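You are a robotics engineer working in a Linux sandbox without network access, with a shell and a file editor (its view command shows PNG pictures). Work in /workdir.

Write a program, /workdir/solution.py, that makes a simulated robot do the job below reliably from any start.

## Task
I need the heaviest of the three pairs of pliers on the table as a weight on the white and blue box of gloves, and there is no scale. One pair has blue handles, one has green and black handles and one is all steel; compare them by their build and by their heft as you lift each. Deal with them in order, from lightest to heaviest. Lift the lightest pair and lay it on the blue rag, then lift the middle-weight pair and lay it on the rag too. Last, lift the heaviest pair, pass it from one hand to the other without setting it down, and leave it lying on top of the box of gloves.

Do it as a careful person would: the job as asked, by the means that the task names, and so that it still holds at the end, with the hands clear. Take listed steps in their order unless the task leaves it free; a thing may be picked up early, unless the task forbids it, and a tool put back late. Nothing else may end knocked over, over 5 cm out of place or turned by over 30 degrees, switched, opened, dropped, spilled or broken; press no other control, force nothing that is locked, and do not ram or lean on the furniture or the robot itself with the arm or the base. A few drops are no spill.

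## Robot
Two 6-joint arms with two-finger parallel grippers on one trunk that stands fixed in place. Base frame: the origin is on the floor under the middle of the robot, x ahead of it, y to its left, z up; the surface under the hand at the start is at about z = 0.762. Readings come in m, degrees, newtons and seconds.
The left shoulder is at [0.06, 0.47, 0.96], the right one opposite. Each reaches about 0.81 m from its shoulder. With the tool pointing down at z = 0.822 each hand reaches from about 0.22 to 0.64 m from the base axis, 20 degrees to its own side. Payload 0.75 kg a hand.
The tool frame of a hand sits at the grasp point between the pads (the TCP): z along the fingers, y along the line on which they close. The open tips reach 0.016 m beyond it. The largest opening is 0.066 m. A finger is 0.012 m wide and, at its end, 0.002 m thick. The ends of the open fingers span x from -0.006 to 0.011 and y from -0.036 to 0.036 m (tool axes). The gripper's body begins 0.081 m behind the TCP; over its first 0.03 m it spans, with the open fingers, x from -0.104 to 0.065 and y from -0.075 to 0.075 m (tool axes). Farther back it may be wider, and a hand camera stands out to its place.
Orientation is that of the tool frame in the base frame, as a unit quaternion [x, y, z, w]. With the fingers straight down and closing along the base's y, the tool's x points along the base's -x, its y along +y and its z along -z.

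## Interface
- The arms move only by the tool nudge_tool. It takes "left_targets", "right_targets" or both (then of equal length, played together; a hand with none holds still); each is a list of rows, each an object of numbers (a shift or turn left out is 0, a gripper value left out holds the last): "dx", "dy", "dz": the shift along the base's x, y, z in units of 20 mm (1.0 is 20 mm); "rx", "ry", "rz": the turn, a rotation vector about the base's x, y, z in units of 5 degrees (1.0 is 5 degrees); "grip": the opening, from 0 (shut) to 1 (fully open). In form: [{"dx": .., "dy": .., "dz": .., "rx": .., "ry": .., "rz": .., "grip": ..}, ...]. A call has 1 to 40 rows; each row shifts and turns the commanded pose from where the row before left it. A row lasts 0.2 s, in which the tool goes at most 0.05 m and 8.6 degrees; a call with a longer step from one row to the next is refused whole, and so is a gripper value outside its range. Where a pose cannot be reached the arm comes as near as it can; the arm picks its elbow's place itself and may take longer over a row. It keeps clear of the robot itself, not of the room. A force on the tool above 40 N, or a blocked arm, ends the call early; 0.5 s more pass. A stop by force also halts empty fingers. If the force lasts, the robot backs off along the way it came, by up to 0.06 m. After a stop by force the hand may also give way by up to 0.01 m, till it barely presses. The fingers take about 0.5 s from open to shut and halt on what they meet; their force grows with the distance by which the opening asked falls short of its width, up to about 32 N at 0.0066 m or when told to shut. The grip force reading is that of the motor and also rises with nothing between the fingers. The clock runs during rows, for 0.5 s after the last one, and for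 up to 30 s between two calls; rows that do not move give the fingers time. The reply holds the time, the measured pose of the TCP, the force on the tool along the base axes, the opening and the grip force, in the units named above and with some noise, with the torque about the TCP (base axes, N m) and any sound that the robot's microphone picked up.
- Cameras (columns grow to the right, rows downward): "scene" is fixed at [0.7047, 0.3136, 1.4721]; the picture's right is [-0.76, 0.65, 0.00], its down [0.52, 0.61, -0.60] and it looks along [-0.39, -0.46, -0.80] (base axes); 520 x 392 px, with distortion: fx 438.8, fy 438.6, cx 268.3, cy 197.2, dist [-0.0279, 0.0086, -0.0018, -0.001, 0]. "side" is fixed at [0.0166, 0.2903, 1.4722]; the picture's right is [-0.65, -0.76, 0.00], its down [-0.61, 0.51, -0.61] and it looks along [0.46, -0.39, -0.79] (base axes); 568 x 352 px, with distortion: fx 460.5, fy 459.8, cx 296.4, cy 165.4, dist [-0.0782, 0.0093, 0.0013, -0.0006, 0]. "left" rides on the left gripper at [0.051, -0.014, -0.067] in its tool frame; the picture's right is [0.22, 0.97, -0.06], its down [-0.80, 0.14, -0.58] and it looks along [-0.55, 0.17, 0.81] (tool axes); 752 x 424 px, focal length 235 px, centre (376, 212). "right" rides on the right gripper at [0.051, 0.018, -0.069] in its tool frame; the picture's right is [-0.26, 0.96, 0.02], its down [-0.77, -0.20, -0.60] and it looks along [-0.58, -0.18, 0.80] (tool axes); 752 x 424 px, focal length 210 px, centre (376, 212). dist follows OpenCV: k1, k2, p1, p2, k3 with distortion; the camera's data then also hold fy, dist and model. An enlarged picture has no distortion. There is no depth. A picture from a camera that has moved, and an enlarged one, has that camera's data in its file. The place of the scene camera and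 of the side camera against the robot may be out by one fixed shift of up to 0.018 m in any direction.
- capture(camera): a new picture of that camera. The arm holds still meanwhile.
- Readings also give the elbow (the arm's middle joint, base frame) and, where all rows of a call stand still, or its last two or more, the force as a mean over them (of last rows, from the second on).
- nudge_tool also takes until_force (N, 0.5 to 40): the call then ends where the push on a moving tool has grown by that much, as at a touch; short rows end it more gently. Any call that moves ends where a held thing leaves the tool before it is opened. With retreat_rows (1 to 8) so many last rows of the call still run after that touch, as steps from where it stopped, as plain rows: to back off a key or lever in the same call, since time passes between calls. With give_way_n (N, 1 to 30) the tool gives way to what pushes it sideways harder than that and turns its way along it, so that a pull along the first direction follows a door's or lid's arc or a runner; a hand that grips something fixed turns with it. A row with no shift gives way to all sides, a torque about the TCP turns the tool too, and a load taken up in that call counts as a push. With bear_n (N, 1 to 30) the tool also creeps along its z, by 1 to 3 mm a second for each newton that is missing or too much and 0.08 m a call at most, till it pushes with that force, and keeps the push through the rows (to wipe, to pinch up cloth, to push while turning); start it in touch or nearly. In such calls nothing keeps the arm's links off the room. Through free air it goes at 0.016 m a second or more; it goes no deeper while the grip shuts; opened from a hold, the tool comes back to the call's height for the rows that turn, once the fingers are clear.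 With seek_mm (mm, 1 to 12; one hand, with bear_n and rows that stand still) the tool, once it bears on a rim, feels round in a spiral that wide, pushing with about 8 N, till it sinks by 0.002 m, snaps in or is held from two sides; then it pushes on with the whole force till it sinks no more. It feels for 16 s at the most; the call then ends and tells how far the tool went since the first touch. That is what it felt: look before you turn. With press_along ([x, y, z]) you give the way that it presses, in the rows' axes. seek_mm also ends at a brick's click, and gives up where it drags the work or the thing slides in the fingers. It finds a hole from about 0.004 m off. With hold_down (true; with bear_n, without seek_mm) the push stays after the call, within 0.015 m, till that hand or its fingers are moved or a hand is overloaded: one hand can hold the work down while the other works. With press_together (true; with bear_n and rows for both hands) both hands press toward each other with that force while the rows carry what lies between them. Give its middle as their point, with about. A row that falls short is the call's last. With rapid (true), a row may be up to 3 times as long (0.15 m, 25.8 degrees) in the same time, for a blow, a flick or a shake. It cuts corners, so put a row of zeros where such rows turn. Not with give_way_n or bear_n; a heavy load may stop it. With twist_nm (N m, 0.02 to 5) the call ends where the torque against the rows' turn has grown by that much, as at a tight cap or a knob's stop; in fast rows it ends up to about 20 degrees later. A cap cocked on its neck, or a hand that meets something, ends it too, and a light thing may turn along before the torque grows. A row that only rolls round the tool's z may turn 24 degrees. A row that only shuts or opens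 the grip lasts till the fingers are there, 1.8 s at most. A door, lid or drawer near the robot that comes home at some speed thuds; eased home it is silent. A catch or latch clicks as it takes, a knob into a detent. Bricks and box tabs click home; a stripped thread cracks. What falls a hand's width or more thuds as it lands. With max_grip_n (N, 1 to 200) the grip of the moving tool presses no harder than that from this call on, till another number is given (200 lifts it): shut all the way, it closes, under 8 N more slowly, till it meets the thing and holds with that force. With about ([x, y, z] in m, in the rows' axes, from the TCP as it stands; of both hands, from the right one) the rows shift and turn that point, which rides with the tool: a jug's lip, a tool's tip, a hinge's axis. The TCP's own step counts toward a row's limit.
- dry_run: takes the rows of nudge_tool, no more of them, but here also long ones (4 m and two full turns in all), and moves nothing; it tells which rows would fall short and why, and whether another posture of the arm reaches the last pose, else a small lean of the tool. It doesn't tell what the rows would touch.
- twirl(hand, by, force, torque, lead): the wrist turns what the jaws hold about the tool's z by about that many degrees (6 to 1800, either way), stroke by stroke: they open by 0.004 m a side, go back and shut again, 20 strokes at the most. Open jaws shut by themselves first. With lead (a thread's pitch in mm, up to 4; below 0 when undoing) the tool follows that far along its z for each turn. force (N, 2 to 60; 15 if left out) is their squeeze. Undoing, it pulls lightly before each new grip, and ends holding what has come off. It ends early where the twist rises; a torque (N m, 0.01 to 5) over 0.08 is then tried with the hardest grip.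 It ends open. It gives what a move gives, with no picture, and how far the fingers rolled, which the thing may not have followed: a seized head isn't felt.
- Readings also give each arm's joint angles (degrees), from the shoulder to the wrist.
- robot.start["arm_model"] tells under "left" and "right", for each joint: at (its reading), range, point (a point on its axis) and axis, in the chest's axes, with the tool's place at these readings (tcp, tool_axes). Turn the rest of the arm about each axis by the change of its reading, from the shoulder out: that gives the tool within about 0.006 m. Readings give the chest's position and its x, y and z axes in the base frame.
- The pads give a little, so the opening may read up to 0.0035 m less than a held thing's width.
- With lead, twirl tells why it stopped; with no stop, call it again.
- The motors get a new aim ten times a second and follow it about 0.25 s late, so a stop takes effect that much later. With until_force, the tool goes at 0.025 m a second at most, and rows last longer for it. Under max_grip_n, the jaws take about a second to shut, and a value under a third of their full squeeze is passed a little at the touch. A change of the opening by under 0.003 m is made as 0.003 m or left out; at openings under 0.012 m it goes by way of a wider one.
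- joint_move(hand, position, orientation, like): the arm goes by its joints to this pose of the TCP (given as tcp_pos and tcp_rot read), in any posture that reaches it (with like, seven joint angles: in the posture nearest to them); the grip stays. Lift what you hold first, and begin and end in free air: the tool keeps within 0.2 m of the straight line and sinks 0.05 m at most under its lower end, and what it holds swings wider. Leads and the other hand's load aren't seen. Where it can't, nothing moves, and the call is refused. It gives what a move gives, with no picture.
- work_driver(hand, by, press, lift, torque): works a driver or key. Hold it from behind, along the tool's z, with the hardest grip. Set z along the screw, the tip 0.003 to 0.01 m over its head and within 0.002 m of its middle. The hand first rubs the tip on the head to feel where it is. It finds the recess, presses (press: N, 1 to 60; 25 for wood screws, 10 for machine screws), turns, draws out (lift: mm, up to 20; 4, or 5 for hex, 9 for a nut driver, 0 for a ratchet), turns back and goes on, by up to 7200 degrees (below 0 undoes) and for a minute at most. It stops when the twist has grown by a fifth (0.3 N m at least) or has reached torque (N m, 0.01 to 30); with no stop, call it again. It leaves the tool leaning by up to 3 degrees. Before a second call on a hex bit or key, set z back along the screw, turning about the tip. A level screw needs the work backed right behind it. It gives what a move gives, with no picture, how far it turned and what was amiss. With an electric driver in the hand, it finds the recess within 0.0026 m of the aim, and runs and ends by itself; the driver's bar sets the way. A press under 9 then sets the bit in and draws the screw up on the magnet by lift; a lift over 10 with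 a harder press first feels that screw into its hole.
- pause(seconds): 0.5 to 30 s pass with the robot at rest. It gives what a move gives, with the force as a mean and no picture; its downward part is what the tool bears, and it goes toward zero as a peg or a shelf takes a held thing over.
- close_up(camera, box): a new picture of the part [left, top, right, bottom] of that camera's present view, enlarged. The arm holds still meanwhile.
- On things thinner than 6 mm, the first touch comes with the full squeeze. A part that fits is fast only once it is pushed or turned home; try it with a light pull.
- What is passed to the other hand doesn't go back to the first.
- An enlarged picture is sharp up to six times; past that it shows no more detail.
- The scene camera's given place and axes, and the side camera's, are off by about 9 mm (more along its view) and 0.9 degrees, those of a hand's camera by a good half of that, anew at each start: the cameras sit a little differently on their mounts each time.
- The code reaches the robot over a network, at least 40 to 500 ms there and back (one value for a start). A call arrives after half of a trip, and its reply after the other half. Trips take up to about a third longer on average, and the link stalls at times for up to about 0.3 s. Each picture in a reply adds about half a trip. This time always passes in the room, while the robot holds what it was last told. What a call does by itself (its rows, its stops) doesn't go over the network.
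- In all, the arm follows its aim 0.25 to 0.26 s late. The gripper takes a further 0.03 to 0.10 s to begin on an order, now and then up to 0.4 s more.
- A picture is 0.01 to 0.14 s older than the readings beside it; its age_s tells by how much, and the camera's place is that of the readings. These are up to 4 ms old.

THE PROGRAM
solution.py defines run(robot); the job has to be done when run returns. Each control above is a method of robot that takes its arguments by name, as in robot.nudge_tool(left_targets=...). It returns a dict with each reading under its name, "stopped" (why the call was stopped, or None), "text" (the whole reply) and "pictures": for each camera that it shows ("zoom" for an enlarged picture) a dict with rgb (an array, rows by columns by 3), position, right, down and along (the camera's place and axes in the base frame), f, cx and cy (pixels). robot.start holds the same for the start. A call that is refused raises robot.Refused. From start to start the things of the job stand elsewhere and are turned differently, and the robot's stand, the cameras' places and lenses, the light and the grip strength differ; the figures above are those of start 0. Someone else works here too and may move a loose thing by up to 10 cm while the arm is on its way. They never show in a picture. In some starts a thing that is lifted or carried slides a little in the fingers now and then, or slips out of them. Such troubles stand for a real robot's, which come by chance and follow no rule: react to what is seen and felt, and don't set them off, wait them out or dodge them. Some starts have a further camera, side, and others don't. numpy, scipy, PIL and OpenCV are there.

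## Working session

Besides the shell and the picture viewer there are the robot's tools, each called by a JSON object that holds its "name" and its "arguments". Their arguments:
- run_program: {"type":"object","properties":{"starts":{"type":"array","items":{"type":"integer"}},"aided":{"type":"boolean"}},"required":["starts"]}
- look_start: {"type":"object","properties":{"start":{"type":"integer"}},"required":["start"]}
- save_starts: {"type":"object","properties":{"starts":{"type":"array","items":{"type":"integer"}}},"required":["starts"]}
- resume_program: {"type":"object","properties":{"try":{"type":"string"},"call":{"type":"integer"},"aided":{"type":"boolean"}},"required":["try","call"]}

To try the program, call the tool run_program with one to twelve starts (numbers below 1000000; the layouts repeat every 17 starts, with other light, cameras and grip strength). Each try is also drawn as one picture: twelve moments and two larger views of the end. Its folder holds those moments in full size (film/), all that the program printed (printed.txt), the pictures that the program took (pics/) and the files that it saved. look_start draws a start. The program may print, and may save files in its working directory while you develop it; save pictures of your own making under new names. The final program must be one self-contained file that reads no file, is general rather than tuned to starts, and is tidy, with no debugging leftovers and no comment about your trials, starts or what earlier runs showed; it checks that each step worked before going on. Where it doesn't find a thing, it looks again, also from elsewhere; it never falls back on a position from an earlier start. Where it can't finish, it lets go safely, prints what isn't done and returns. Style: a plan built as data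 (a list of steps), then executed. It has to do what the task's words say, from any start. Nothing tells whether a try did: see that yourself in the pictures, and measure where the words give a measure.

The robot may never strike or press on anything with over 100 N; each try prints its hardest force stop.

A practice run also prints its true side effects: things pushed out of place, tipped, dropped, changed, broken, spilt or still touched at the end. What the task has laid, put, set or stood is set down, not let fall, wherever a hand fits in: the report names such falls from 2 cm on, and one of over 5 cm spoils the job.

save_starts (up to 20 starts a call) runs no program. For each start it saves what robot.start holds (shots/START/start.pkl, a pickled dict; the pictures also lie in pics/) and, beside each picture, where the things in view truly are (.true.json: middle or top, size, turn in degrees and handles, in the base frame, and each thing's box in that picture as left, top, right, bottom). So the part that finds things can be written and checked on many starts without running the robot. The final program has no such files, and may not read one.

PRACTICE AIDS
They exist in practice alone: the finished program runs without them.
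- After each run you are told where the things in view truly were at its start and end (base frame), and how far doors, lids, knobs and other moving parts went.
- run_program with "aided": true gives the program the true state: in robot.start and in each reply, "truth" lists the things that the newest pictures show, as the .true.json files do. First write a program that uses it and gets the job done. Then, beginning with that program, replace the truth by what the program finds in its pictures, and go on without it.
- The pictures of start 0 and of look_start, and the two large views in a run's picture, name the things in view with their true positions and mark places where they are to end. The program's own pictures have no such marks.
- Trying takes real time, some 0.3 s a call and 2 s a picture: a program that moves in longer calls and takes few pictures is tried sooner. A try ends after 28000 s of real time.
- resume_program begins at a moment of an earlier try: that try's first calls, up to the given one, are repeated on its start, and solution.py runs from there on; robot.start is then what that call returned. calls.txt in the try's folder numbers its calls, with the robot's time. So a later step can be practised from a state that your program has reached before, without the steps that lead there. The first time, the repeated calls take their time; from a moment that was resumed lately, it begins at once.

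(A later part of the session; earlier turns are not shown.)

{"name": "run_program", "arguments": {"starts": [17,18,19,27], "aided": true}}

```text
start 17: the program crashed; ended at 277 s after 166 calls; force stops 0; side effects: multitool is still touched; picture: runs/010_start17/film.png
truly, at the start (base frame, m): small blue pliers middle [0.441, 0.041, 0.766], turned 69.0 degrees; blue rag middle [0.41, 0.184, 0.766], its own corners [[0.322, 0.258, 0.765], [0.337, 0.101, 0.766], [0.493, 0.113, 0.769], [0.479, 0.269, 0.766]], 100% lying open; green handled pliers middle [0.37, -0.062, 0.767], turned 84.0 degrees; multitool pliers middle [0.563, 0.122, 0.77], turned 77.0 degrees; box of nitrile gloves middle [0.478, -0.164, 0.795], turned -97.0 degrees; green handled pliers handle middle [0.36, -0.052, 0.767], turned to 0.0 degrees (shut 0.0, open 32.0); small blue pliers handle middle [0.435, 0.053, 0.766], turned to 0.0 degrees (shut 0.0, open 32.0); cleaner spray trigger middle [0.702, 0.24, 0.943], turned to -0.0 degrees (shut 0.0, open 20.0); multitool handle middle [0.616, 0.133, 0.771], turned to 0.0 degrees (shut 42.0, open 0.0); folded used tissue middle [0.404, -0.355, 0.767], its own corners [[0.398, -0.322, 0.765], [0.396, -0.322, 0.765], [0.395, -0.323, 0.766], [0.398, -0.323, 0.766]], 29% lying open; cleaner spray middle [0.689, 0.212, 0.875], turned -114.0 degrees; sandpaper sheet middle [0.57, -0.305, 0.763], its own corners [[0.569, -0.248, 0.763], [0.513, -0.309, 0.763], [0.57, -0.362, 0.763], [0.626, -0.301, 0.763]], 100% lying open; open reel housing middle [0.457, -0.412, 0.773], turned -117.0 degrees; black reel crank middle [0.663, -0.205, 0.774], turned to 0.0 degrees (shut 0.0, open 360.0); oil bottle cap middle [0.764, 0.178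, 0.86], turned -83.0 degrees
truly, at the end (base frame, m): small blue pliers middle [0.378, 0.179, 0.771], turned -77.0 degrees; blue rag middle [0.41, 0.184, 0.765], its own corners [[0.322, 0.257, 0.765], [0.337, 0.101, 0.766], [0.492, 0.112, 0.768], [0.479, 0.269, 0.766]], 100% lying open; green handled pliers middle [0.444, 0.189, 0.771], turned 101.0 degrees; multitool pliers middle [0.542, 0.168, 0.864], turned 81.0 degrees; box of nitrile gloves middle [0.478, -0.164, 0.795], turned -97.0 degrees; multitool handle middle [0.593, 0.182, 0.866], turned to 0.1 degrees (shut 42.0, open 0.0); green handled pliers handle middle [0.432, 0.196, 0.771], turned to -0.0 degrees (shut 0.0, open 32.0); cleaner spray middle [0.689, 0.212, 0.875], turned -114.0 degrees; small blue pliers handle middle [0.39, 0.173, 0.771], turned to -0.0 degrees (shut 0.0, open 32.0); cleaner spray trigger middle [0.702, 0.24, 0.943], turned to -0.0 degrees (shut 0.0, open 20.0); oil bottle cap middle [0.764, 0.178, 0.86], turned -83.0 degrees; reel oil bottle middle [0.764, 0.178, 0.812], turned -83.0 degrees; greasy tissue shred middle [0.302, -0.509, 0.767], turned -131.0 degrees; jar lid middle [0.794, 0.017, 0.858], turned -75.0 degrees; greasy tissue shred middle [0.362, -0.49, 0.768], turned -173.0 degrees; greasy tissue wad middle [0.335, -0.533, 0.768]
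truly, parts that move: green handled pliers handle turns from 0 (shut) to 32 (open) degrees: 0 at the start, 0 to 0 on the way, -0 at the end; small blue pliers handle turns from 0 (shut) to 32 (open) degrees: 0 at the start, 0 to 0 on the way, -0 at the end; cleaner spray trigger turns from 0 (shut) to 20 (open) degrees: -0 at the start, -0 to -0 on the way, -0 at the end; multitool handle turns from 42 (shut) to 0 (open) degrees: 0 at the start, 0 to 0.2 on the way, 0.1 at the end; black reel crank turns from 0 (shut) to 360 (open) degrees: 0 at the start, 0 to 0 on the way, 0 at the end
Traceback (most recent call last):
  File "solution.py", line 1833, in run
    _run(Spy())
    ~~~~^^^^^^^
  File "solution.py", line 1790, in run
    action(job, *arguments)
    ~~~~~~^^^^^^^^^^^^^^^^^
  File "solution.py", line 1695, in hand_over
    cost, pose, grip = choose_meeting(giver, giver.load, giver.hold.half, taker, options, world)
                       ~~~~~~~~~~~~~~^^^^^^^^^^^^^^^^^^^^^^^^^^^^^^^^^^^^^^^^^^^^^^^^^^^^^^^^^^^
TypeError: choose_meeting() takes 5 positional arguments but 6 were given

start 18: the program crashed; ended at 241 s after 169 calls; force stops 0; side effects: multitool jaw is still touched; picture: runs/010_start18/film.png
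truly, at the start (base frame, m): small blue pliers middle [0.386, -0.019, 0.769], turned -10.0 degrees; blue rag middle [0.394, 0.148, 0.768], its own corners [[0.311, 0.228, 0.768], [0.316, 0.07, 0.768], [0.472, 0.072, 0.771], [0.469, 0.229, 0.769]], 100% lying open; green handled pliers middle [0.284, -0.061, 0.77], turned 88.0 degrees; multitool pliers middle [0.564, 0.022, 0.773], turned 139.0 degrees; box of nitrile gloves middle [0.441, -0.192, 0.798], turned 174.0 degrees; green handled pliers handle middle [0.273, -0.052, 0.77], turned to 0.0 degrees (shut 0.0, open 32.0); small blue pliers handle middle [0.397, -0.011, 0.769], turned to 0.0 degrees (shut 0.0, open 32.0); medium flat screwdriver bit middle [0.436, -0.35, 0.77], turned 130.0 degrees; folded used tissue middle [0.353, -0.389, 0.77], its own corners [[0.349, -0.356, 0.768], [0.347, -0.356, 0.768], [0.346, -0.356, 0.768], [0.349, -0.356, 0.769]], 29% lying open; large cross screwdriver bit middle [0.441, -0.376, 0.77], turned 180.0 degrees; bit extension middle [0.455, -0.378, 0.772], turned -92.0 degrees; black reel crank middle [0.552, -0.326, 0.777], turned to 0.0 degrees (shut 0.0, open 360.0); sandpaper sheet middle [0.521, -0.35, 0.765], its own corners [[0.525, -0.293, 0.765], [0.464, -0.35, 0.765], [0.518, -0.407, 0.765], [0.578, -0.35, 0.765]], 100% lying open; black reel bail middle [0.631, -0.248, 0.807], turned to 0.0 degrees (shut 0.0, open 100.0); black reel spool middle [0.628, -0.259, 0.787], turned to -0.0 degrees (shut 0.0, open 360.0); black reel drag knob middle [0.635, -0.24, 0.786], turned to 90.0 degrees (shut 0.0, open 270.0)
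truly, at the end (base frame, m): small blue pliers middle [0.421, 0.152, 0.774], turned -98.0 degrees; blue rag middle [0.391, 0.151, 0.768], its own corners [[0.307, 0.229, 0.768], [0.315, 0.072, 0.768], [0.471, 0.077, 0.771], [0.464, 0.231, 0.769]], 100% lying open; green handled pliers middle [0.365, 0.158, 0.774], turned 92.0 degrees; multitool pliers middle [0.532, 0.049, 0.83], turned 134.0 degrees; box of nitrile gloves middle [0.441, -0.192, 0.798], turned 174.0 degrees; multitool handle middle [0.549, 0.099, 0.84], turned to -0.0 degrees (shut 42.0, open 0.0); small blue pliers handle middle [0.43, 0.142, 0.774], turned to 0.0 degrees (shut 0.0, open 32.0); cleaner spray middle [0.683, 0.189, 0.878], turned -63.0 degrees; jar lid middle [0.766, 0.035, 0.86], turned -127.0 degrees; green handled pliers handle middle [0.354, 0.166, 0.774], turned to -0.0 degrees (shut 0.0, open 32.0); waste oil jar middle [0.766, 0.035, 0.814], turned -127.0 degrees; oil bottle cap middle [0.819, 0.131, 0.862], turned -46.0 degrees; reel oil bottle middle [0.819, 0.131, 0.815], turned -46.0 degrees; aluminium work tray middle [0.332, -0.507, 0.778], turned -95.0 degrees; folded used tissue middle [0.353, -0.389, 0.77], its own corners [[0.349, -0.356, 0.768], [0.347, -0.356, 0.768], [0.346, -0.356, 0.768], [0.349, -0.356, 0.769]], 29% lying open; greasy tissue shred middle [0.339, -0.511, 0.769], turned 158.0 degrees
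truly, parts that move: green handled pliers handle turns from 0 (shut) to 32 (open) degrees: 0 at the start, 0 to 0 on the way, -0 at the end; small blue pliers handle turns from 0 (shut) to 32 (open) degrees: 0 at the start, 0 to 0 on the way, 0 at the end; black reel crank turns from 0 (shut) to 360 (open) degrees: 0 at the start, 0 to 0 on the way, 0 at the end; black reel bail turns from 0 (shut) to 100 (open) degrees: 0 at the start, 0 to 0 on the way, 0 at the end; black reel spool turns from 0 (shut) to 360 (open) degrees: -0 at the start, -0 to -0 on the way, -0 at the end; black reel drag knob turns from 0 (shut) to 270 (open) degrees: 90 at the start, 90 to 90 on the way, 90 at the end; multitool handle turns from 42 (shut) to 0 (open) degrees: 0 at the start, 0 to 0 on the way, -0 at the end; cleaner spray trigger turns from 0 (shut) to 20 (open) degrees: -0 at the start, -0 to -0 on the way, -0 at the end
Traceback (most recent call last):
  File "solution.py", line 1833, in run
    _run(Spy())
    ~~~~^^^^^^^
  File "solution.py", line 1790, in run
    action(job, *arguments)
    ~~~~~~^^^^^^^^^^^^^^^^^
  File "solution.py", line 1695, in hand_over
    cost, pose, grip = choose_meeting(giver, giver.load, giver.hold.half, taker, options, world)
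                       ~~~~~~~~~~~~~~^^^^^^^^^^^^^^^^^^^^^^^^^^^^^^^^^^^^^^^^^^^^^^^^^^^^^^^^^^^
TypeError: choose_meeting() takes 5 positional arguments but 6 were given

start 19: the program ran to its end; ended at 320 s after 199 calls; force stops 0; side effects: rag was pushed out of place; picture: runs/010_start19/film.png
truly, at the start (base frame, m): small blue pliers middle [0.402, 0.109, 0.77], turned 3.0 degrees; blue rag middle [0.352, 0.212, 0.769], its own corners [[0.256, 0.276, 0.769], [0.288, 0.121, 0.769], [0.442, 0.151, 0.772], [0.411, 0.305, 0.769]], 100% lying open; green handled pliers middle [0.291, -0.053, 0.771], turned 91.0 degrees; multitool pliers middle [0.517, 0.126, 0.774], turned 24.0 degrees; box of nitrile gloves middle [0.457, -0.108, 0.799], turned -1.0 degrees; green handled pliers handle middle [0.28, -0.045, 0.771], turned to 0.0 degrees (shut 0.0, open 32.0); cleaner spray trigger middle [0.615, 0.289, 0.946], turned to -0.0 degrees (shut 0.0, open 20.0); small blue pliers handle middle [0.411, 0.12, 0.77], turned to 0.0 degrees (shut 0.0, open 32.0); cleaner spray middle [0.608, 0.259, 0.878], turned -104.0 degrees; medium flat screwdriver bit middle [0.482, -0.271, 0.771], turned 140.0 degrees; folded used tissue middle [0.407, -0.324, 0.77], its own corners [[0.397, -0.292, 0.768], [0.395, -0.292, 0.769], [0.395, -0.293, 0.769], [0.398, -0.292, 0.77]], 29% lying open; multitool handle middle [0.558, 0.091, 0.774], turned to 0.0 degrees (shut 42.0, open 0.0); bit extension middle [0.505, -0.294, 0.772], turned -82.0 degrees; jar lid middle [0.676, 0.142, 0.861], turned -99.0 degrees; sandpaper sheet middle [0.566, -0.255, 0.766], its own corners [[0.559, -0.199, 0.766], [0.51, -0.266, 0.766], [0.572, -0.312, 0.766], [0.622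, -0.245, 0.766]], 100% lying open; open reel housing middle [0.466, -0.375, 0.777], turned -111.0 degrees
truly, at the end (base frame, m): small blue pliers middle [0.465, 0.001, 0.77], turned 15.0 degrees; blue rag middle [0.4, 0.123, 0.769], its own corners [[0.331, 0.215, 0.769], [0.31, 0.059, 0.769], [0.464, 0.038, 0.779], [0.486, 0.19, 0.77]], 100% lying open; green handled pliers middle [0.291, -0.053, 0.771], turned 91.0 degrees; multitool pliers middle [0.53, 0.093, 0.774], turned 61.0 degrees; box of nitrile gloves middle [0.457, -0.108, 0.799], turned -1.0 degrees; greasy tissue shred middle [0.323, -0.489, 0.771], turned -124.0 degrees; greasy tissue wad middle [0.358, -0.508, 0.771]; sandpaper strip middle [0.337, -0.518, 0.768], turned -120.0 degrees; red screwdriver middle [0.394, -0.535, 0.774], turned -173.0 degrees; sandpaper strip middle [0.37, -0.486, 0.768], turned -132.0 degrees; greasy tissue shred middle [0.38, -0.463, 0.771], turned -167.0 degrees; greasy tissue shred middle [0.398, -0.493, 0.771], turned -166.0 degrees; sandpaper strip middle [0.334, -0.556, 0.769], turned -49.0 degrees; sandpaper strip middle [0.318, -0.561, 0.768], turned -96.0 degrees; sandpaper strip middle [0.315, -0.573, 0.769], turned -55.0 degrees; aluminium work tray middle [0.407, -0.443, 0.778], turned -85.0 degrees
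truly, parts that move: green handled pliers handle turns from 0 (shut) to 32 (open) degrees: 0 at the start, 0 to 0 on the way, 0 at the end; cleaner spray trigger turns from 0 (shut) to 20 (open) degrees: -0 at the start, -0 to -0 on the way, -0 at the end; small blue pliers handle turns from 0 (shut) to 32 (open) degrees: 0 at the start, 0 to 0.5 on the way, 0.3 at the end; multitool handle turns from 42 (shut) to 0 (open) degrees: 0 at the start, 0 to 2.3 on the way, 2.3 at the end; black reel crank turns from 0 (shut) to 360 (open) degrees: 0 at the start, 0 to 0 on the way, 0 at the end; black reel rotor turns from 0 (shut) to 360 (open) degrees: 0 at the start, 0 to 0 on the way, 0 at the end

start 27: the program crashed; ended at 449 s after 248 calls; force stops 1, the hardest at 40 N; side effects: multitool jaw is still touched; picture: runs/010_start27/film.png
truly, at the start (base frame, m): small blue pliers middle [0.423, -0.232, 0.763], turned -27.0 degrees; blue rag middle [0.433, -0.113, 0.762], its own corners [[0.352, -0.031, 0.762], [0.352, -0.189, 0.762], [0.509, -0.191, 0.765], [0.509, -0.034, 0.763]], 100% lying open; green handled pliers middle [0.347, -0.278, 0.764], turned -95.0 degrees; multitool pliers middle [0.593, -0.257, 0.767], turned 75.0 degrees; box of nitrile gloves middle [0.471, -0.393, 0.792], turned 178.0 degrees; small blue pliers handle middle [0.435, -0.226, 0.763], turned to 0.0 degrees (shut 0.0, open 32.0); green handled pliers handle middle [0.357, -0.288, 0.764], turned to 0.0 degrees (shut 0.0, open 32.0); folded used tissue middle [0.377, -0.649, 0.763], its own corners [[0.374, -0.615, 0.761], [0.372, -0.616, 0.762], [0.371, -0.616, 0.762], [0.374, -0.616, 0.763]], 29% lying open; medium flat screwdriver bit middle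 [0.461, -0.612, 0.764], turned 128.0 degrees; large cross screwdriver bit middle [0.465, -0.638, 0.764], turned 178.0 degrees; bit extension middle [0.479, -0.64, 0.766], turned -94.0 degrees; open reel housing middle [0.425, -0.711, 0.77], turned -122.0 degrees; sandpaper sheet middle [0.547, -0.614, 0.759], its own corners [[0.551, -0.557, 0.759], [0.49, -0.613, 0.759], [0.542, -0.671, 0.759], [0.603, -0.616, 0.759]], 100% lying open; black reel crank middle [0.604, -0.518, 0.771], turned to 0.0 degrees (shut 0.0, open 360.0); aluminium work tray middle [0.353, -0.766, 0.771], turned -96.0 degrees; black reel middle [0.661, -0.524, 0.808], turned 50.0 degrees
truly, at the end (base frame, m): small blue pliers middle [0.463, -0.111, 0.767], turned 110.0 degrees; blue rag middle [0.43, -0.115, 0.762], its own corners [[0.353, -0.037, 0.762], [0.35, -0.19, 0.762], [0.504, -0.191, 0.765], [0.506, -0.037, 0.763]], 100% lying open; green handled pliers middle [0.403, -0.105, 0.768], turned 107.0 degrees; multitool pliers middle [0.545, -0.042, 0.803], turned -171.0 degrees; box of nitrile gloves middle [0.471, -0.393, 0.792], turned 178.0 degrees; multitool handle middle [0.521, 0.002, 0.823], turned to -0.0 degrees (shut 42.0, open 0.0); small blue pliers handle middle [0.45, -0.106, 0.767], turned to 0.0 degrees (shut 0.0, open 32.0); green handled pliers handle middle [0.39, -0.1, 0.768], turned to -0.0 degrees (shut 0.0, open 32.0); cleaner spray middle [0.734, -0.103, 0.872], turned -121.0 degrees; cleaner spray trigger middle [0.75, -0.076, 0.939], turned to -0.0 degrees (shut 0.0, open 20.0); folded used tissue middle [0.377, -0.649, 0.763], its own corners [[0.374, -0.615, 0.761], [0.372, -0.616, 0.762], [0.371, -0.616, 0.762], [0.374, -0.616, 0.763]], 29% lying open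; oil bottle cap middle [0.826, -0.183, 0.856], turned -45.0 degrees; reel oil bottle middle [0.826, -0.183, 0.809], turned -45.0 degrees; medium flat screwdriver bit middle [0.461, -0.612, 0.764], turned 128.0 degrees; jar lid middle [0.727, -0.304, 0.854], turned -124.0 degrees; waste oil jar middle [0.727, -0.304, 0.808], turned -124.0 degrees
truly, parts that move: small blue pliers handle turns from 0 (shut) to 32 (open) degrees: 0 at the start, 0 to 0 on the way, 0 at the end; green handled pliers handle turns from 0 (shut) to 32 (open) degrees: 0 at the start, 0 to 0 on the way, -0 at the end; black reel crank turns from 0 (shut) to 360 (open) degrees: 0 at the start, 0 to 0 on the way, 0 at the end; multitool handle turns from 42 (shut) to 0 (open) degrees: 0 at the start, 0 to 1.4 on the way, -0 at the end; black reel bail turns from 0 (shut) to 100 (open) degrees: 0 at the start, 0 to 0 on the way, 0 at the end; cleaner spray trigger turns from 0 (shut) to 20 (open) degrees: -0 at the start, -0 to -0 on the way, -0 at the end; black reel rotor turns from 0 (shut) to 360 (open) degrees: 0 at the start, 0 to 0 on the way, 0 at the end; black reel spool turns from 0 (shut) to 360 (open) degrees: -0 at the start, -0 to -0 on the way, -0 at the end
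Traceback (most recent call last):
  File "solution.py", line 1833, in run
    _run(Spy())
    ~~~~^^^^^^^
  File "solution.py", line 1790, in run
    action(job, *arguments)
    ~~~~~~^^^^^^^^^^^^^^^^^
  File "solution.py", line 1695, in hand_over
    cost, pose, grip = choose_meeting(giver, giver.load, giver.hold.half, taker, options, world)
                       ~~~~~~~~~~~~~~^^^^^^^^^^^^^^^^^^^^^^^^^^^^^^^^^^^^^^^^^^^^^^^^^^^^^^^^^^^
TypeError: choose_meeting() takes 5 positional arguments but 6 were given
```

```bash
cd /workdir && grep -v 'cands\|settle' runs/010_start19/dev.txt | cut -c1-220
```

```text
[4]    viewpoint left 1.2878603422160455
[13] calibrated left [ 0.      0.      0.     -0.0765 -0.1804  3.8694] 0.7749048346084759
[13]    viewpoint right 2.981743230771905
[23] calibrated right [ 3.0593 26.197  -5.9154  2.6739 -1.3586  1.6403] 0.7749048346084759
[27]    align scene [ 20.0472   1.1238 -19.1862]
[28]    align side [-10.1934  20.5379 -12.8586]
[30]    note box of gloves [ 0.4524 -0.0954  0.7749] -1 size 0.971 hinge 0 m 1.15 sh 1.00
[30]    bystander orange 0.58 [0.5996 0.257 ]
[30]    bystander yellow 0.61 [0.6634 0.1535]
[31]    note blue-handled pliers [0.3831 0.1207 0.7749] 4 size 0.996 hinge 0 m 1.00 sh 1.00
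[31]    note green-and-black pliers [ 0.2944 -0.0668  0.7749] 91 size 0.976 hinge 0 m 1.07 sh 1.00
[31]    note all-steel pliers [0.5054 0.11   0.7749] 31 size 0.985 hinge 0 m 1.04 sh 1.00
[31] Done: find the things.
[31] From lightest to heaviest by build: blue-handled pliers, green-and-black pliers, all-steel pliers
[31] Done: compare the pliers by their build.
[31]    take blue-handled pliers 0.01 ('left', 'at 30,-0 lean -12 cant 0 half 0 spare 24 camx 1.0')
[36]    heft [-2.   1.8 -8.4] [-0.22 -0.26 -0.08]
[38]    heft [ 2.1 -3.4  5.5] [0.22 0.31 0.09]
[40]    look ('blue-handled pliers', 0) (array([ 0.8,  0.7, -8.6,  0. ,  0. ,  0.4]), 'hinge 0 m 1.13 sh 1.00')
[42]    look ('blue-handled pliers', 0) (array([ 0.6, -1.8, -0.1,  0. ,  0. , -0.6]), 'hinge 0 m 1.10 sh 1.00')
[42]    note blue-handled pliers [0.3846 0.1197 0.7662] 4 size 0.996 hinge 0 m 1.10 sh 1.00
[50]    feel [11.4  7.7  6.3  3.   1.4  1.   1. ] [-2.1  1.6 -1.   0.2  0.4  0.4] [-2.3  2.9 12.2]
[51]    clasp 0.025 0.0263 33.1
[52] While trying to lift the lightest pliers: the pliers slipped out of the left hand.
[58]    note green-and-black pliers [0.2926 0.0227 0.7749] -89 size 0.991 hinge 0 m 0.74 sh 0.78
[58]    note blue-handled pliers [0.3843 0.1165 0.7749] -2 size 0.995 hinge 0 m 1.02 sh 1.00
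[58]    take blue-handled pliers 0.01 ('left', 'at 30,-0 lean -12 cant 0 half 0 spare 24 camx 1.0')
[62]    heft [-1.   3.6 -7.8] [-0.22 -0.2  -0.09]
[64]    heft [ 1.4 -3.5  5.5] [0.2  0.29 0.04]
[66]    look ('blue-handled pliers', 0) (array([ 0.1,  0.4, -8.3,  0. ,  0. ,  0.3]), 'hinge 0 m 1.14 sh 1.00')
[68]    look ('blue-handled pliers', 0) (array([ 0.6, -1.3, -0.2,  0. ,  0. , -0.4]), 'hinge 0 m 1.13 sh 1.00')
[68]    note blue-handled pliers [0.385  0.1156 0.7664] -2 size 0.995 hinge 0 m 1.13 sh 1.00
[77]    feel [11.8  9.9  7.8  3.8  1.8  1.   0.8  0.7] [-1.1  1.1 -0.7  0.4  0.5 -0.1] [-12.1   9.9  15.6]
[78]    clasp 0.021 0.0263 33.0
[79] While trying to lift the lightest pliers: the pliers slipped out of the left hand.
[85]    note green-and-black pliers [0.292  0.0235 0.7749] -89 size 0.991 hinge 0 m 0.75 sh 0.82
[85]    note blue-handled pliers [0.4006 0.1065 0.7749] 17 size 1.001 hinge 0 m 0.99 sh 1.00
[85]    take blue-handled pliers 0.01 ('left', 'at 31,-0 lean -12 cant 0 half 0 spare 24 camx 1.0')
[90]    heft [-1.7  2.4 -9.1] [-0.23 -0.26 -0.09]
[92]    heft [ 4.1 -5.   4.7] [0.22 0.28 0.12]
[94]    look ('blue-handled pliers', 0) (array([ 0.3,  0.2, -8.1,  0. ,  0. , -0.2]), 'hinge 0 m 1.12 sh 1.00')
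[96]    look ('blue-handled pliers', 0) (array([ 1.2, -1.8, -1. ,  0. ,  0. ,  0.6]), 'hinge 0 m 1.08 sh 1.00')
[96]    note blue-handled pliers [0.4026 0.1052 0.7657] 17 size 1.001 hinge 0 m 1.08 sh 1.00
[105]    feel [12.7  9.9  7.6  3.8  2.4  1.9  1.8  1.5] [-1.6  1.2 -1.5  0.2  0.5  0.5] [-0.6  2.3 13.4]
[106]    clasp 0.0268 0.0264 32.8
[107] While trying to lift the lightest pliers: the pliers slipped out of the left hand.
[112]    note all-steel pliers [0.5084 0.1065 0.7749] 34 size 0.984 hinge 0 m 0.94 sh 1.00
[112]    note blue-handled pliers [0.409  0.0904 0.7749] 17 size 1.001 hinge 0 m 0.67 sh 1.00
[112]    take blue-handled pliers 0.01 ('left', 'at 31,-0 lean -12 cant 0 half 0 spare 24 camx 1.0')
[116]    heft [ 6.3 -7.4 -5.8] [0.27 0.08 0.05]
[118]    heft [ 4.4 -4.6  4.7] [0.21 0.31 0.05]
[120]    look ('blue-handled pliers', 0) (array([  0.6,   0.2, -10.3,   0. ,   0. ,   0.6]), 'hinge 0 m 0.97 sh 1.00')
[122]    look ('blue-handled pliers', 0) (array([ 0.7, -1.8,  2.5,  0. ,  0. ,  0.2]), 'hinge 0 m 0.91 sh 1.00')
[122]    note blue-handled pliers [0.4108 0.0889 0.7671] 18 size 1.001 hinge 0 m 0.91 sh 1.00
[131]    feel [10.8  7.6  5.8  2.9  1.1  0.5  0.3  0.1] [-1.1  0.5 -0.1 -0.   0.4  0.2] [-6.6  8.9 11.8]
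[132]    clasp 0.0282 0.0264 32.9
[133] While trying to lift the lightest pliers: the pliers slipped out of the left hand.
[138]    note green-and-black pliers [0.2923 0.0232 0.7749] -89 size 0.992 hinge 0 m 0.74 sh 0.78
[138]    note all-steel pliers [0.5161 0.0956 0.7749] 46 size 0.973 hinge 0 m 0.96 sh 1.00
[139]    note blue-handled pliers [0.4078 0.0741 0.7749] 15 size 0.967 hinge 0 m 0.81 sh 1.00
[139]    take blue-handled pliers 0.04 ('left', 'at 30,-0 lean -12 cant 0 half 0 spare 24 camx 1.0')
[143]    heft [-2.3  1.1 -8.9] [-0.25 -0.22 -0.06]
[145]    heft [ 1.5 -3.7  4.5] [0.21 0.23 0.11]
[147]    look ('blue-handled pliers', 0) (array([ 6.5, -2.7, -5.4,  0. ,  0. , -0.3]), 'hinge 0 m 0.94 sh 1.00')
[149]    look ('blue-handled pliers', 0) (array([ 0.8, -1.1,  0.4,  0. ,  0. , -0.2]), 'hinge 0 m 0.91 sh 1.00')
[149]    note blue-handled pliers [0.4158 0.0724 0.7699] 14 size 0.967 hinge 0 m 0.91 sh 1.00
[159]    feel [11.   9.1  4.4  0.6 -1.3 -2.4 -2.4 -3. ] [-1.2 -0.5  3.  -0.   0.4  0.1] [-11.3  16.2   8.6]
[160]    clasp 0.0025 0.0255 33.0
[160] While trying to lift the lightest pliers: the fingers shut to 2 mm instead of 26 mm.
[166]    note blue-handled pliers [0.4326 0.0541 0.7749] 12 size 0.996 hinge 0 m 0.73 sh 1.00
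[166]    take blue-handled pliers 0.9 ('left', 'at 30,0 lean 12 cant 0 half 0 spare 24 camx -1.0')
[171]    heft [-4.6  6.8 -6.1] [-0.26 -0.15 -0.04]
[173]    heft [-3.7  4.1 -0.6] [-0.29 -0.02 -0.06]
[176]    look ('blue-handled pliers', 0) (array([-0.4,  0.5, -9.4,  0. ,  0. ,  0.4]), 'hinge 0 m 1.13 sh 1.00')
[179]    look ('blue-handled pliers', 0) (array([-1.7, -2.2,  2.5,  0. ,  0. ,  0.3]), 'hinge 0 m 1.06 sh 1.00')
[179]    note blue-handled pliers [0.431  0.0518 0.768 ] 12 size 0.996 hinge 0 m 1.06 sh 1.00
[189]    feel [12.9  9.3  8.5  4.7  3.3  0.1 -0.6 -0.9 -1.1] [-0.8  0.1  1.1 -0.   0.4  0.1] [-1.2 -0.3  8.3]
[190]    clasp 0.0025 0.0263 33.0
[190] While trying to lift the lightest pliers: the fingers shut to 2 mm instead of 26 mm.
[199] Not done: lift the lightest pliers; lay the lightest pliers on the rag; lift the middle-weight pliers; lay the middle-weight pliers on the rag; lift the heaviest pliers; pass the heaviest pliers to the other hand; 
[199] real s 517 cpu 36
```

View /workdir/runs/010_start19/film.png

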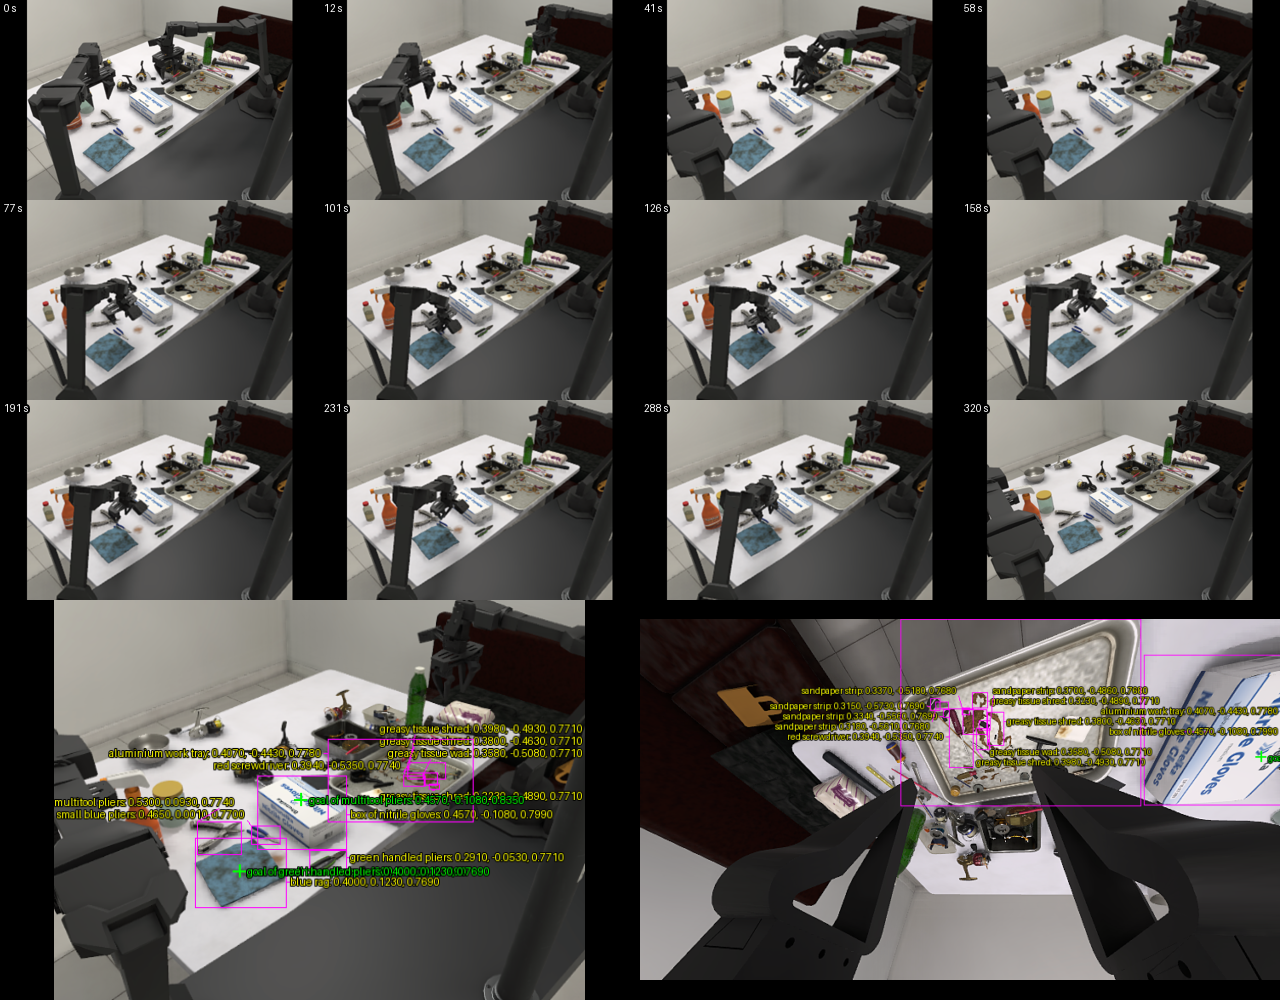

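```bash
cd /workdir && cat lk.py tr.py; python3 lk.py runs/010_start19 "[39,41,67,178]"; python3 tr.py runs/010_start19 41 53 rag | cut -c1-260
```

```text
exec(open('/workdir/off.py').read())
def looks_of(d):
    st,log=pickle.load(open(d+'/log.pkl','rb'));out=[]
    for i,pose,clear,like,seen,hand in pickle.load(open(d+'/looks.pkl','rb')):
        while log[i][0] not in('capture','close_up'): i-=1
        p=list(log[i][2]['pictures'].values())[0];v=View(p,pose)
        v.clear=np.unpackbits(clear)[:v.clear.size].reshape(v.clear.shape).astype('f4')
        un=lambda s:s and Sighting(SHAPES[s[0][0]][s[0][1]],*s[1:])
        out.append((i,v,un(like),un(seen),hand,like[0][0]))
    return st,log,out
if __name__=='__main__':
    st,log,L=looks_of(sys.argv[1]);ims=[];labs=[]
    sel=eval(sys.argv[2]) if len(sys.argv)>2 else None
    for i,v,like,seen,hand,n in L:
        if sel and i not in sel: continue
        im=draw(v,[seen or like],1);im[cv2.morphologyEx(v.clear,cv2.MORPH_GRADIENT,np.ones((2,2)))>0]=(0,255,255)
        s=seen or like;u,w=v.project(carry(s.pose,swung(s.shape.points,s.shape.halves,s.hinge)*s.size)[s.shape.cues=='edge'])
        for a,b in zip(u,w):
            if abs(a)<1e4 and abs(b)<1e4: cv2.circle(im,(int(a),int(b)),1,(0,0,255) if seen else (255,0,255),-1)
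        ims.append(im);labs.append(f'{i} '+('%.2f %.2f'%(seen.match,seen.shown) if seen else 'none'))
    mont(ims,3 if len(ims)>4 else 2,600 if len(ims)>4 else None,'v/m.png',labs)
exec(open('/workdir/off.py').read())
st,log=pickle.load(open(sys.argv[1]+'/log.pkl','rb'));a,b=int(sys.argv[2]),int(sys.argv[3]);key=sys.argv[4] if len(sys.argv)>4 else 'multi'
for i,(n,k,r) in list(enumerate(log))[a:b]:
    if isinstance(r,str): print(i,n,'REFUSED',r);continue
    if n=='nudge_tool':
        s='left' if 'left_targets' in k else 'right';rows=k[s+'_targets']
        print(i,s[0],len(rows),'g' if 'grip' in rows[0] else '','t',r['t'],r[s+'_tcp_pos'],'F',r['left_wrist_force'],r['right_wrist_force'],'w',r['left_gripper_width'],r['right_gripper_width'],r['stopped'] or '',r.get('sound','') or '')
    else: print(i,n,[(t['centre'],t.get('yaw'),t.get('tilt'),t.get('now')) for t in r.get('truth',[]) if key in t['name']])
41 capture [([0.352, 0.212, 0.769], None, None, None)]
42 l 2 g t 88.2 [0.3986, 0.1249, 0.8128] F [-0.6, 0.1, 4.4] [11.5, 1.2, 4.1] w 0.0499 0.066  
43 l 3  t 89.5 [0.4055, 0.121, 0.7936] F [-10.8, 10.6, 4.2] [11.0, 2.3, 4.2] w 0.0499 0.066  
44 l 1  t 90.5 [0.4068, 0.1211, 0.7899] F [-10.8, 11.1, 4.1] [10.7, 2.0, 4.4] w 0.0499 0.066  
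45 l 1  t 91.4 [0.4089, 0.1197, 0.7885] F [2.1, -4.7, 5.6] [10.5, 1.3, 4.7] w 0.0499 0.066  
46 l 1  t 92.4 [0.4079, 0.1216, 0.7852] F [-0.4, -0.5, 3.6] [11.4, 1.1, 4.7] w 0.0499 0.066  
47 l 1  t 93.3 [0.4095, 0.1216, 0.7836] F [-9.1, 12.7, 6.8] [10.6, 0.8, 4.8] w 0.0501 0.066  
48 l 1  t 94.3 [0.4096, 0.1205, 0.7832] F [-10.6, 11.2, 10.1] [11.2, 2.0, 4.0] w 0.0503 0.066  
49 l 1  t 95.2 [0.4098, 0.1197, 0.7832] F [-2.3, 2.9, 12.2] [11.6, 1.0, 4.1] w 0.0503 0.066  
50 l 2 g t 96.6 [0.4099, 0.1189, 0.7837] F [-1.1, 4.6, 13.5] [11.2, 2.0, 3.6] w 0.025 0.066  
51 l 4  t 97.9 [0.4052, 0.1202, 0.7872] F [-4.5, 5.1, 0.9] [1.9, 0.3, 2.6] w 0.0 0.066 stopped in row 3 (left hand): the held thing left the tool; the commanded pose is now the measured one 
52 l 1  t 98.9 [0.4057, 0.1194, 0.7876] F [-3.0, 2.4, 1.1] [2.7, 0.4, 1.2] w 0.0 0.066  
```

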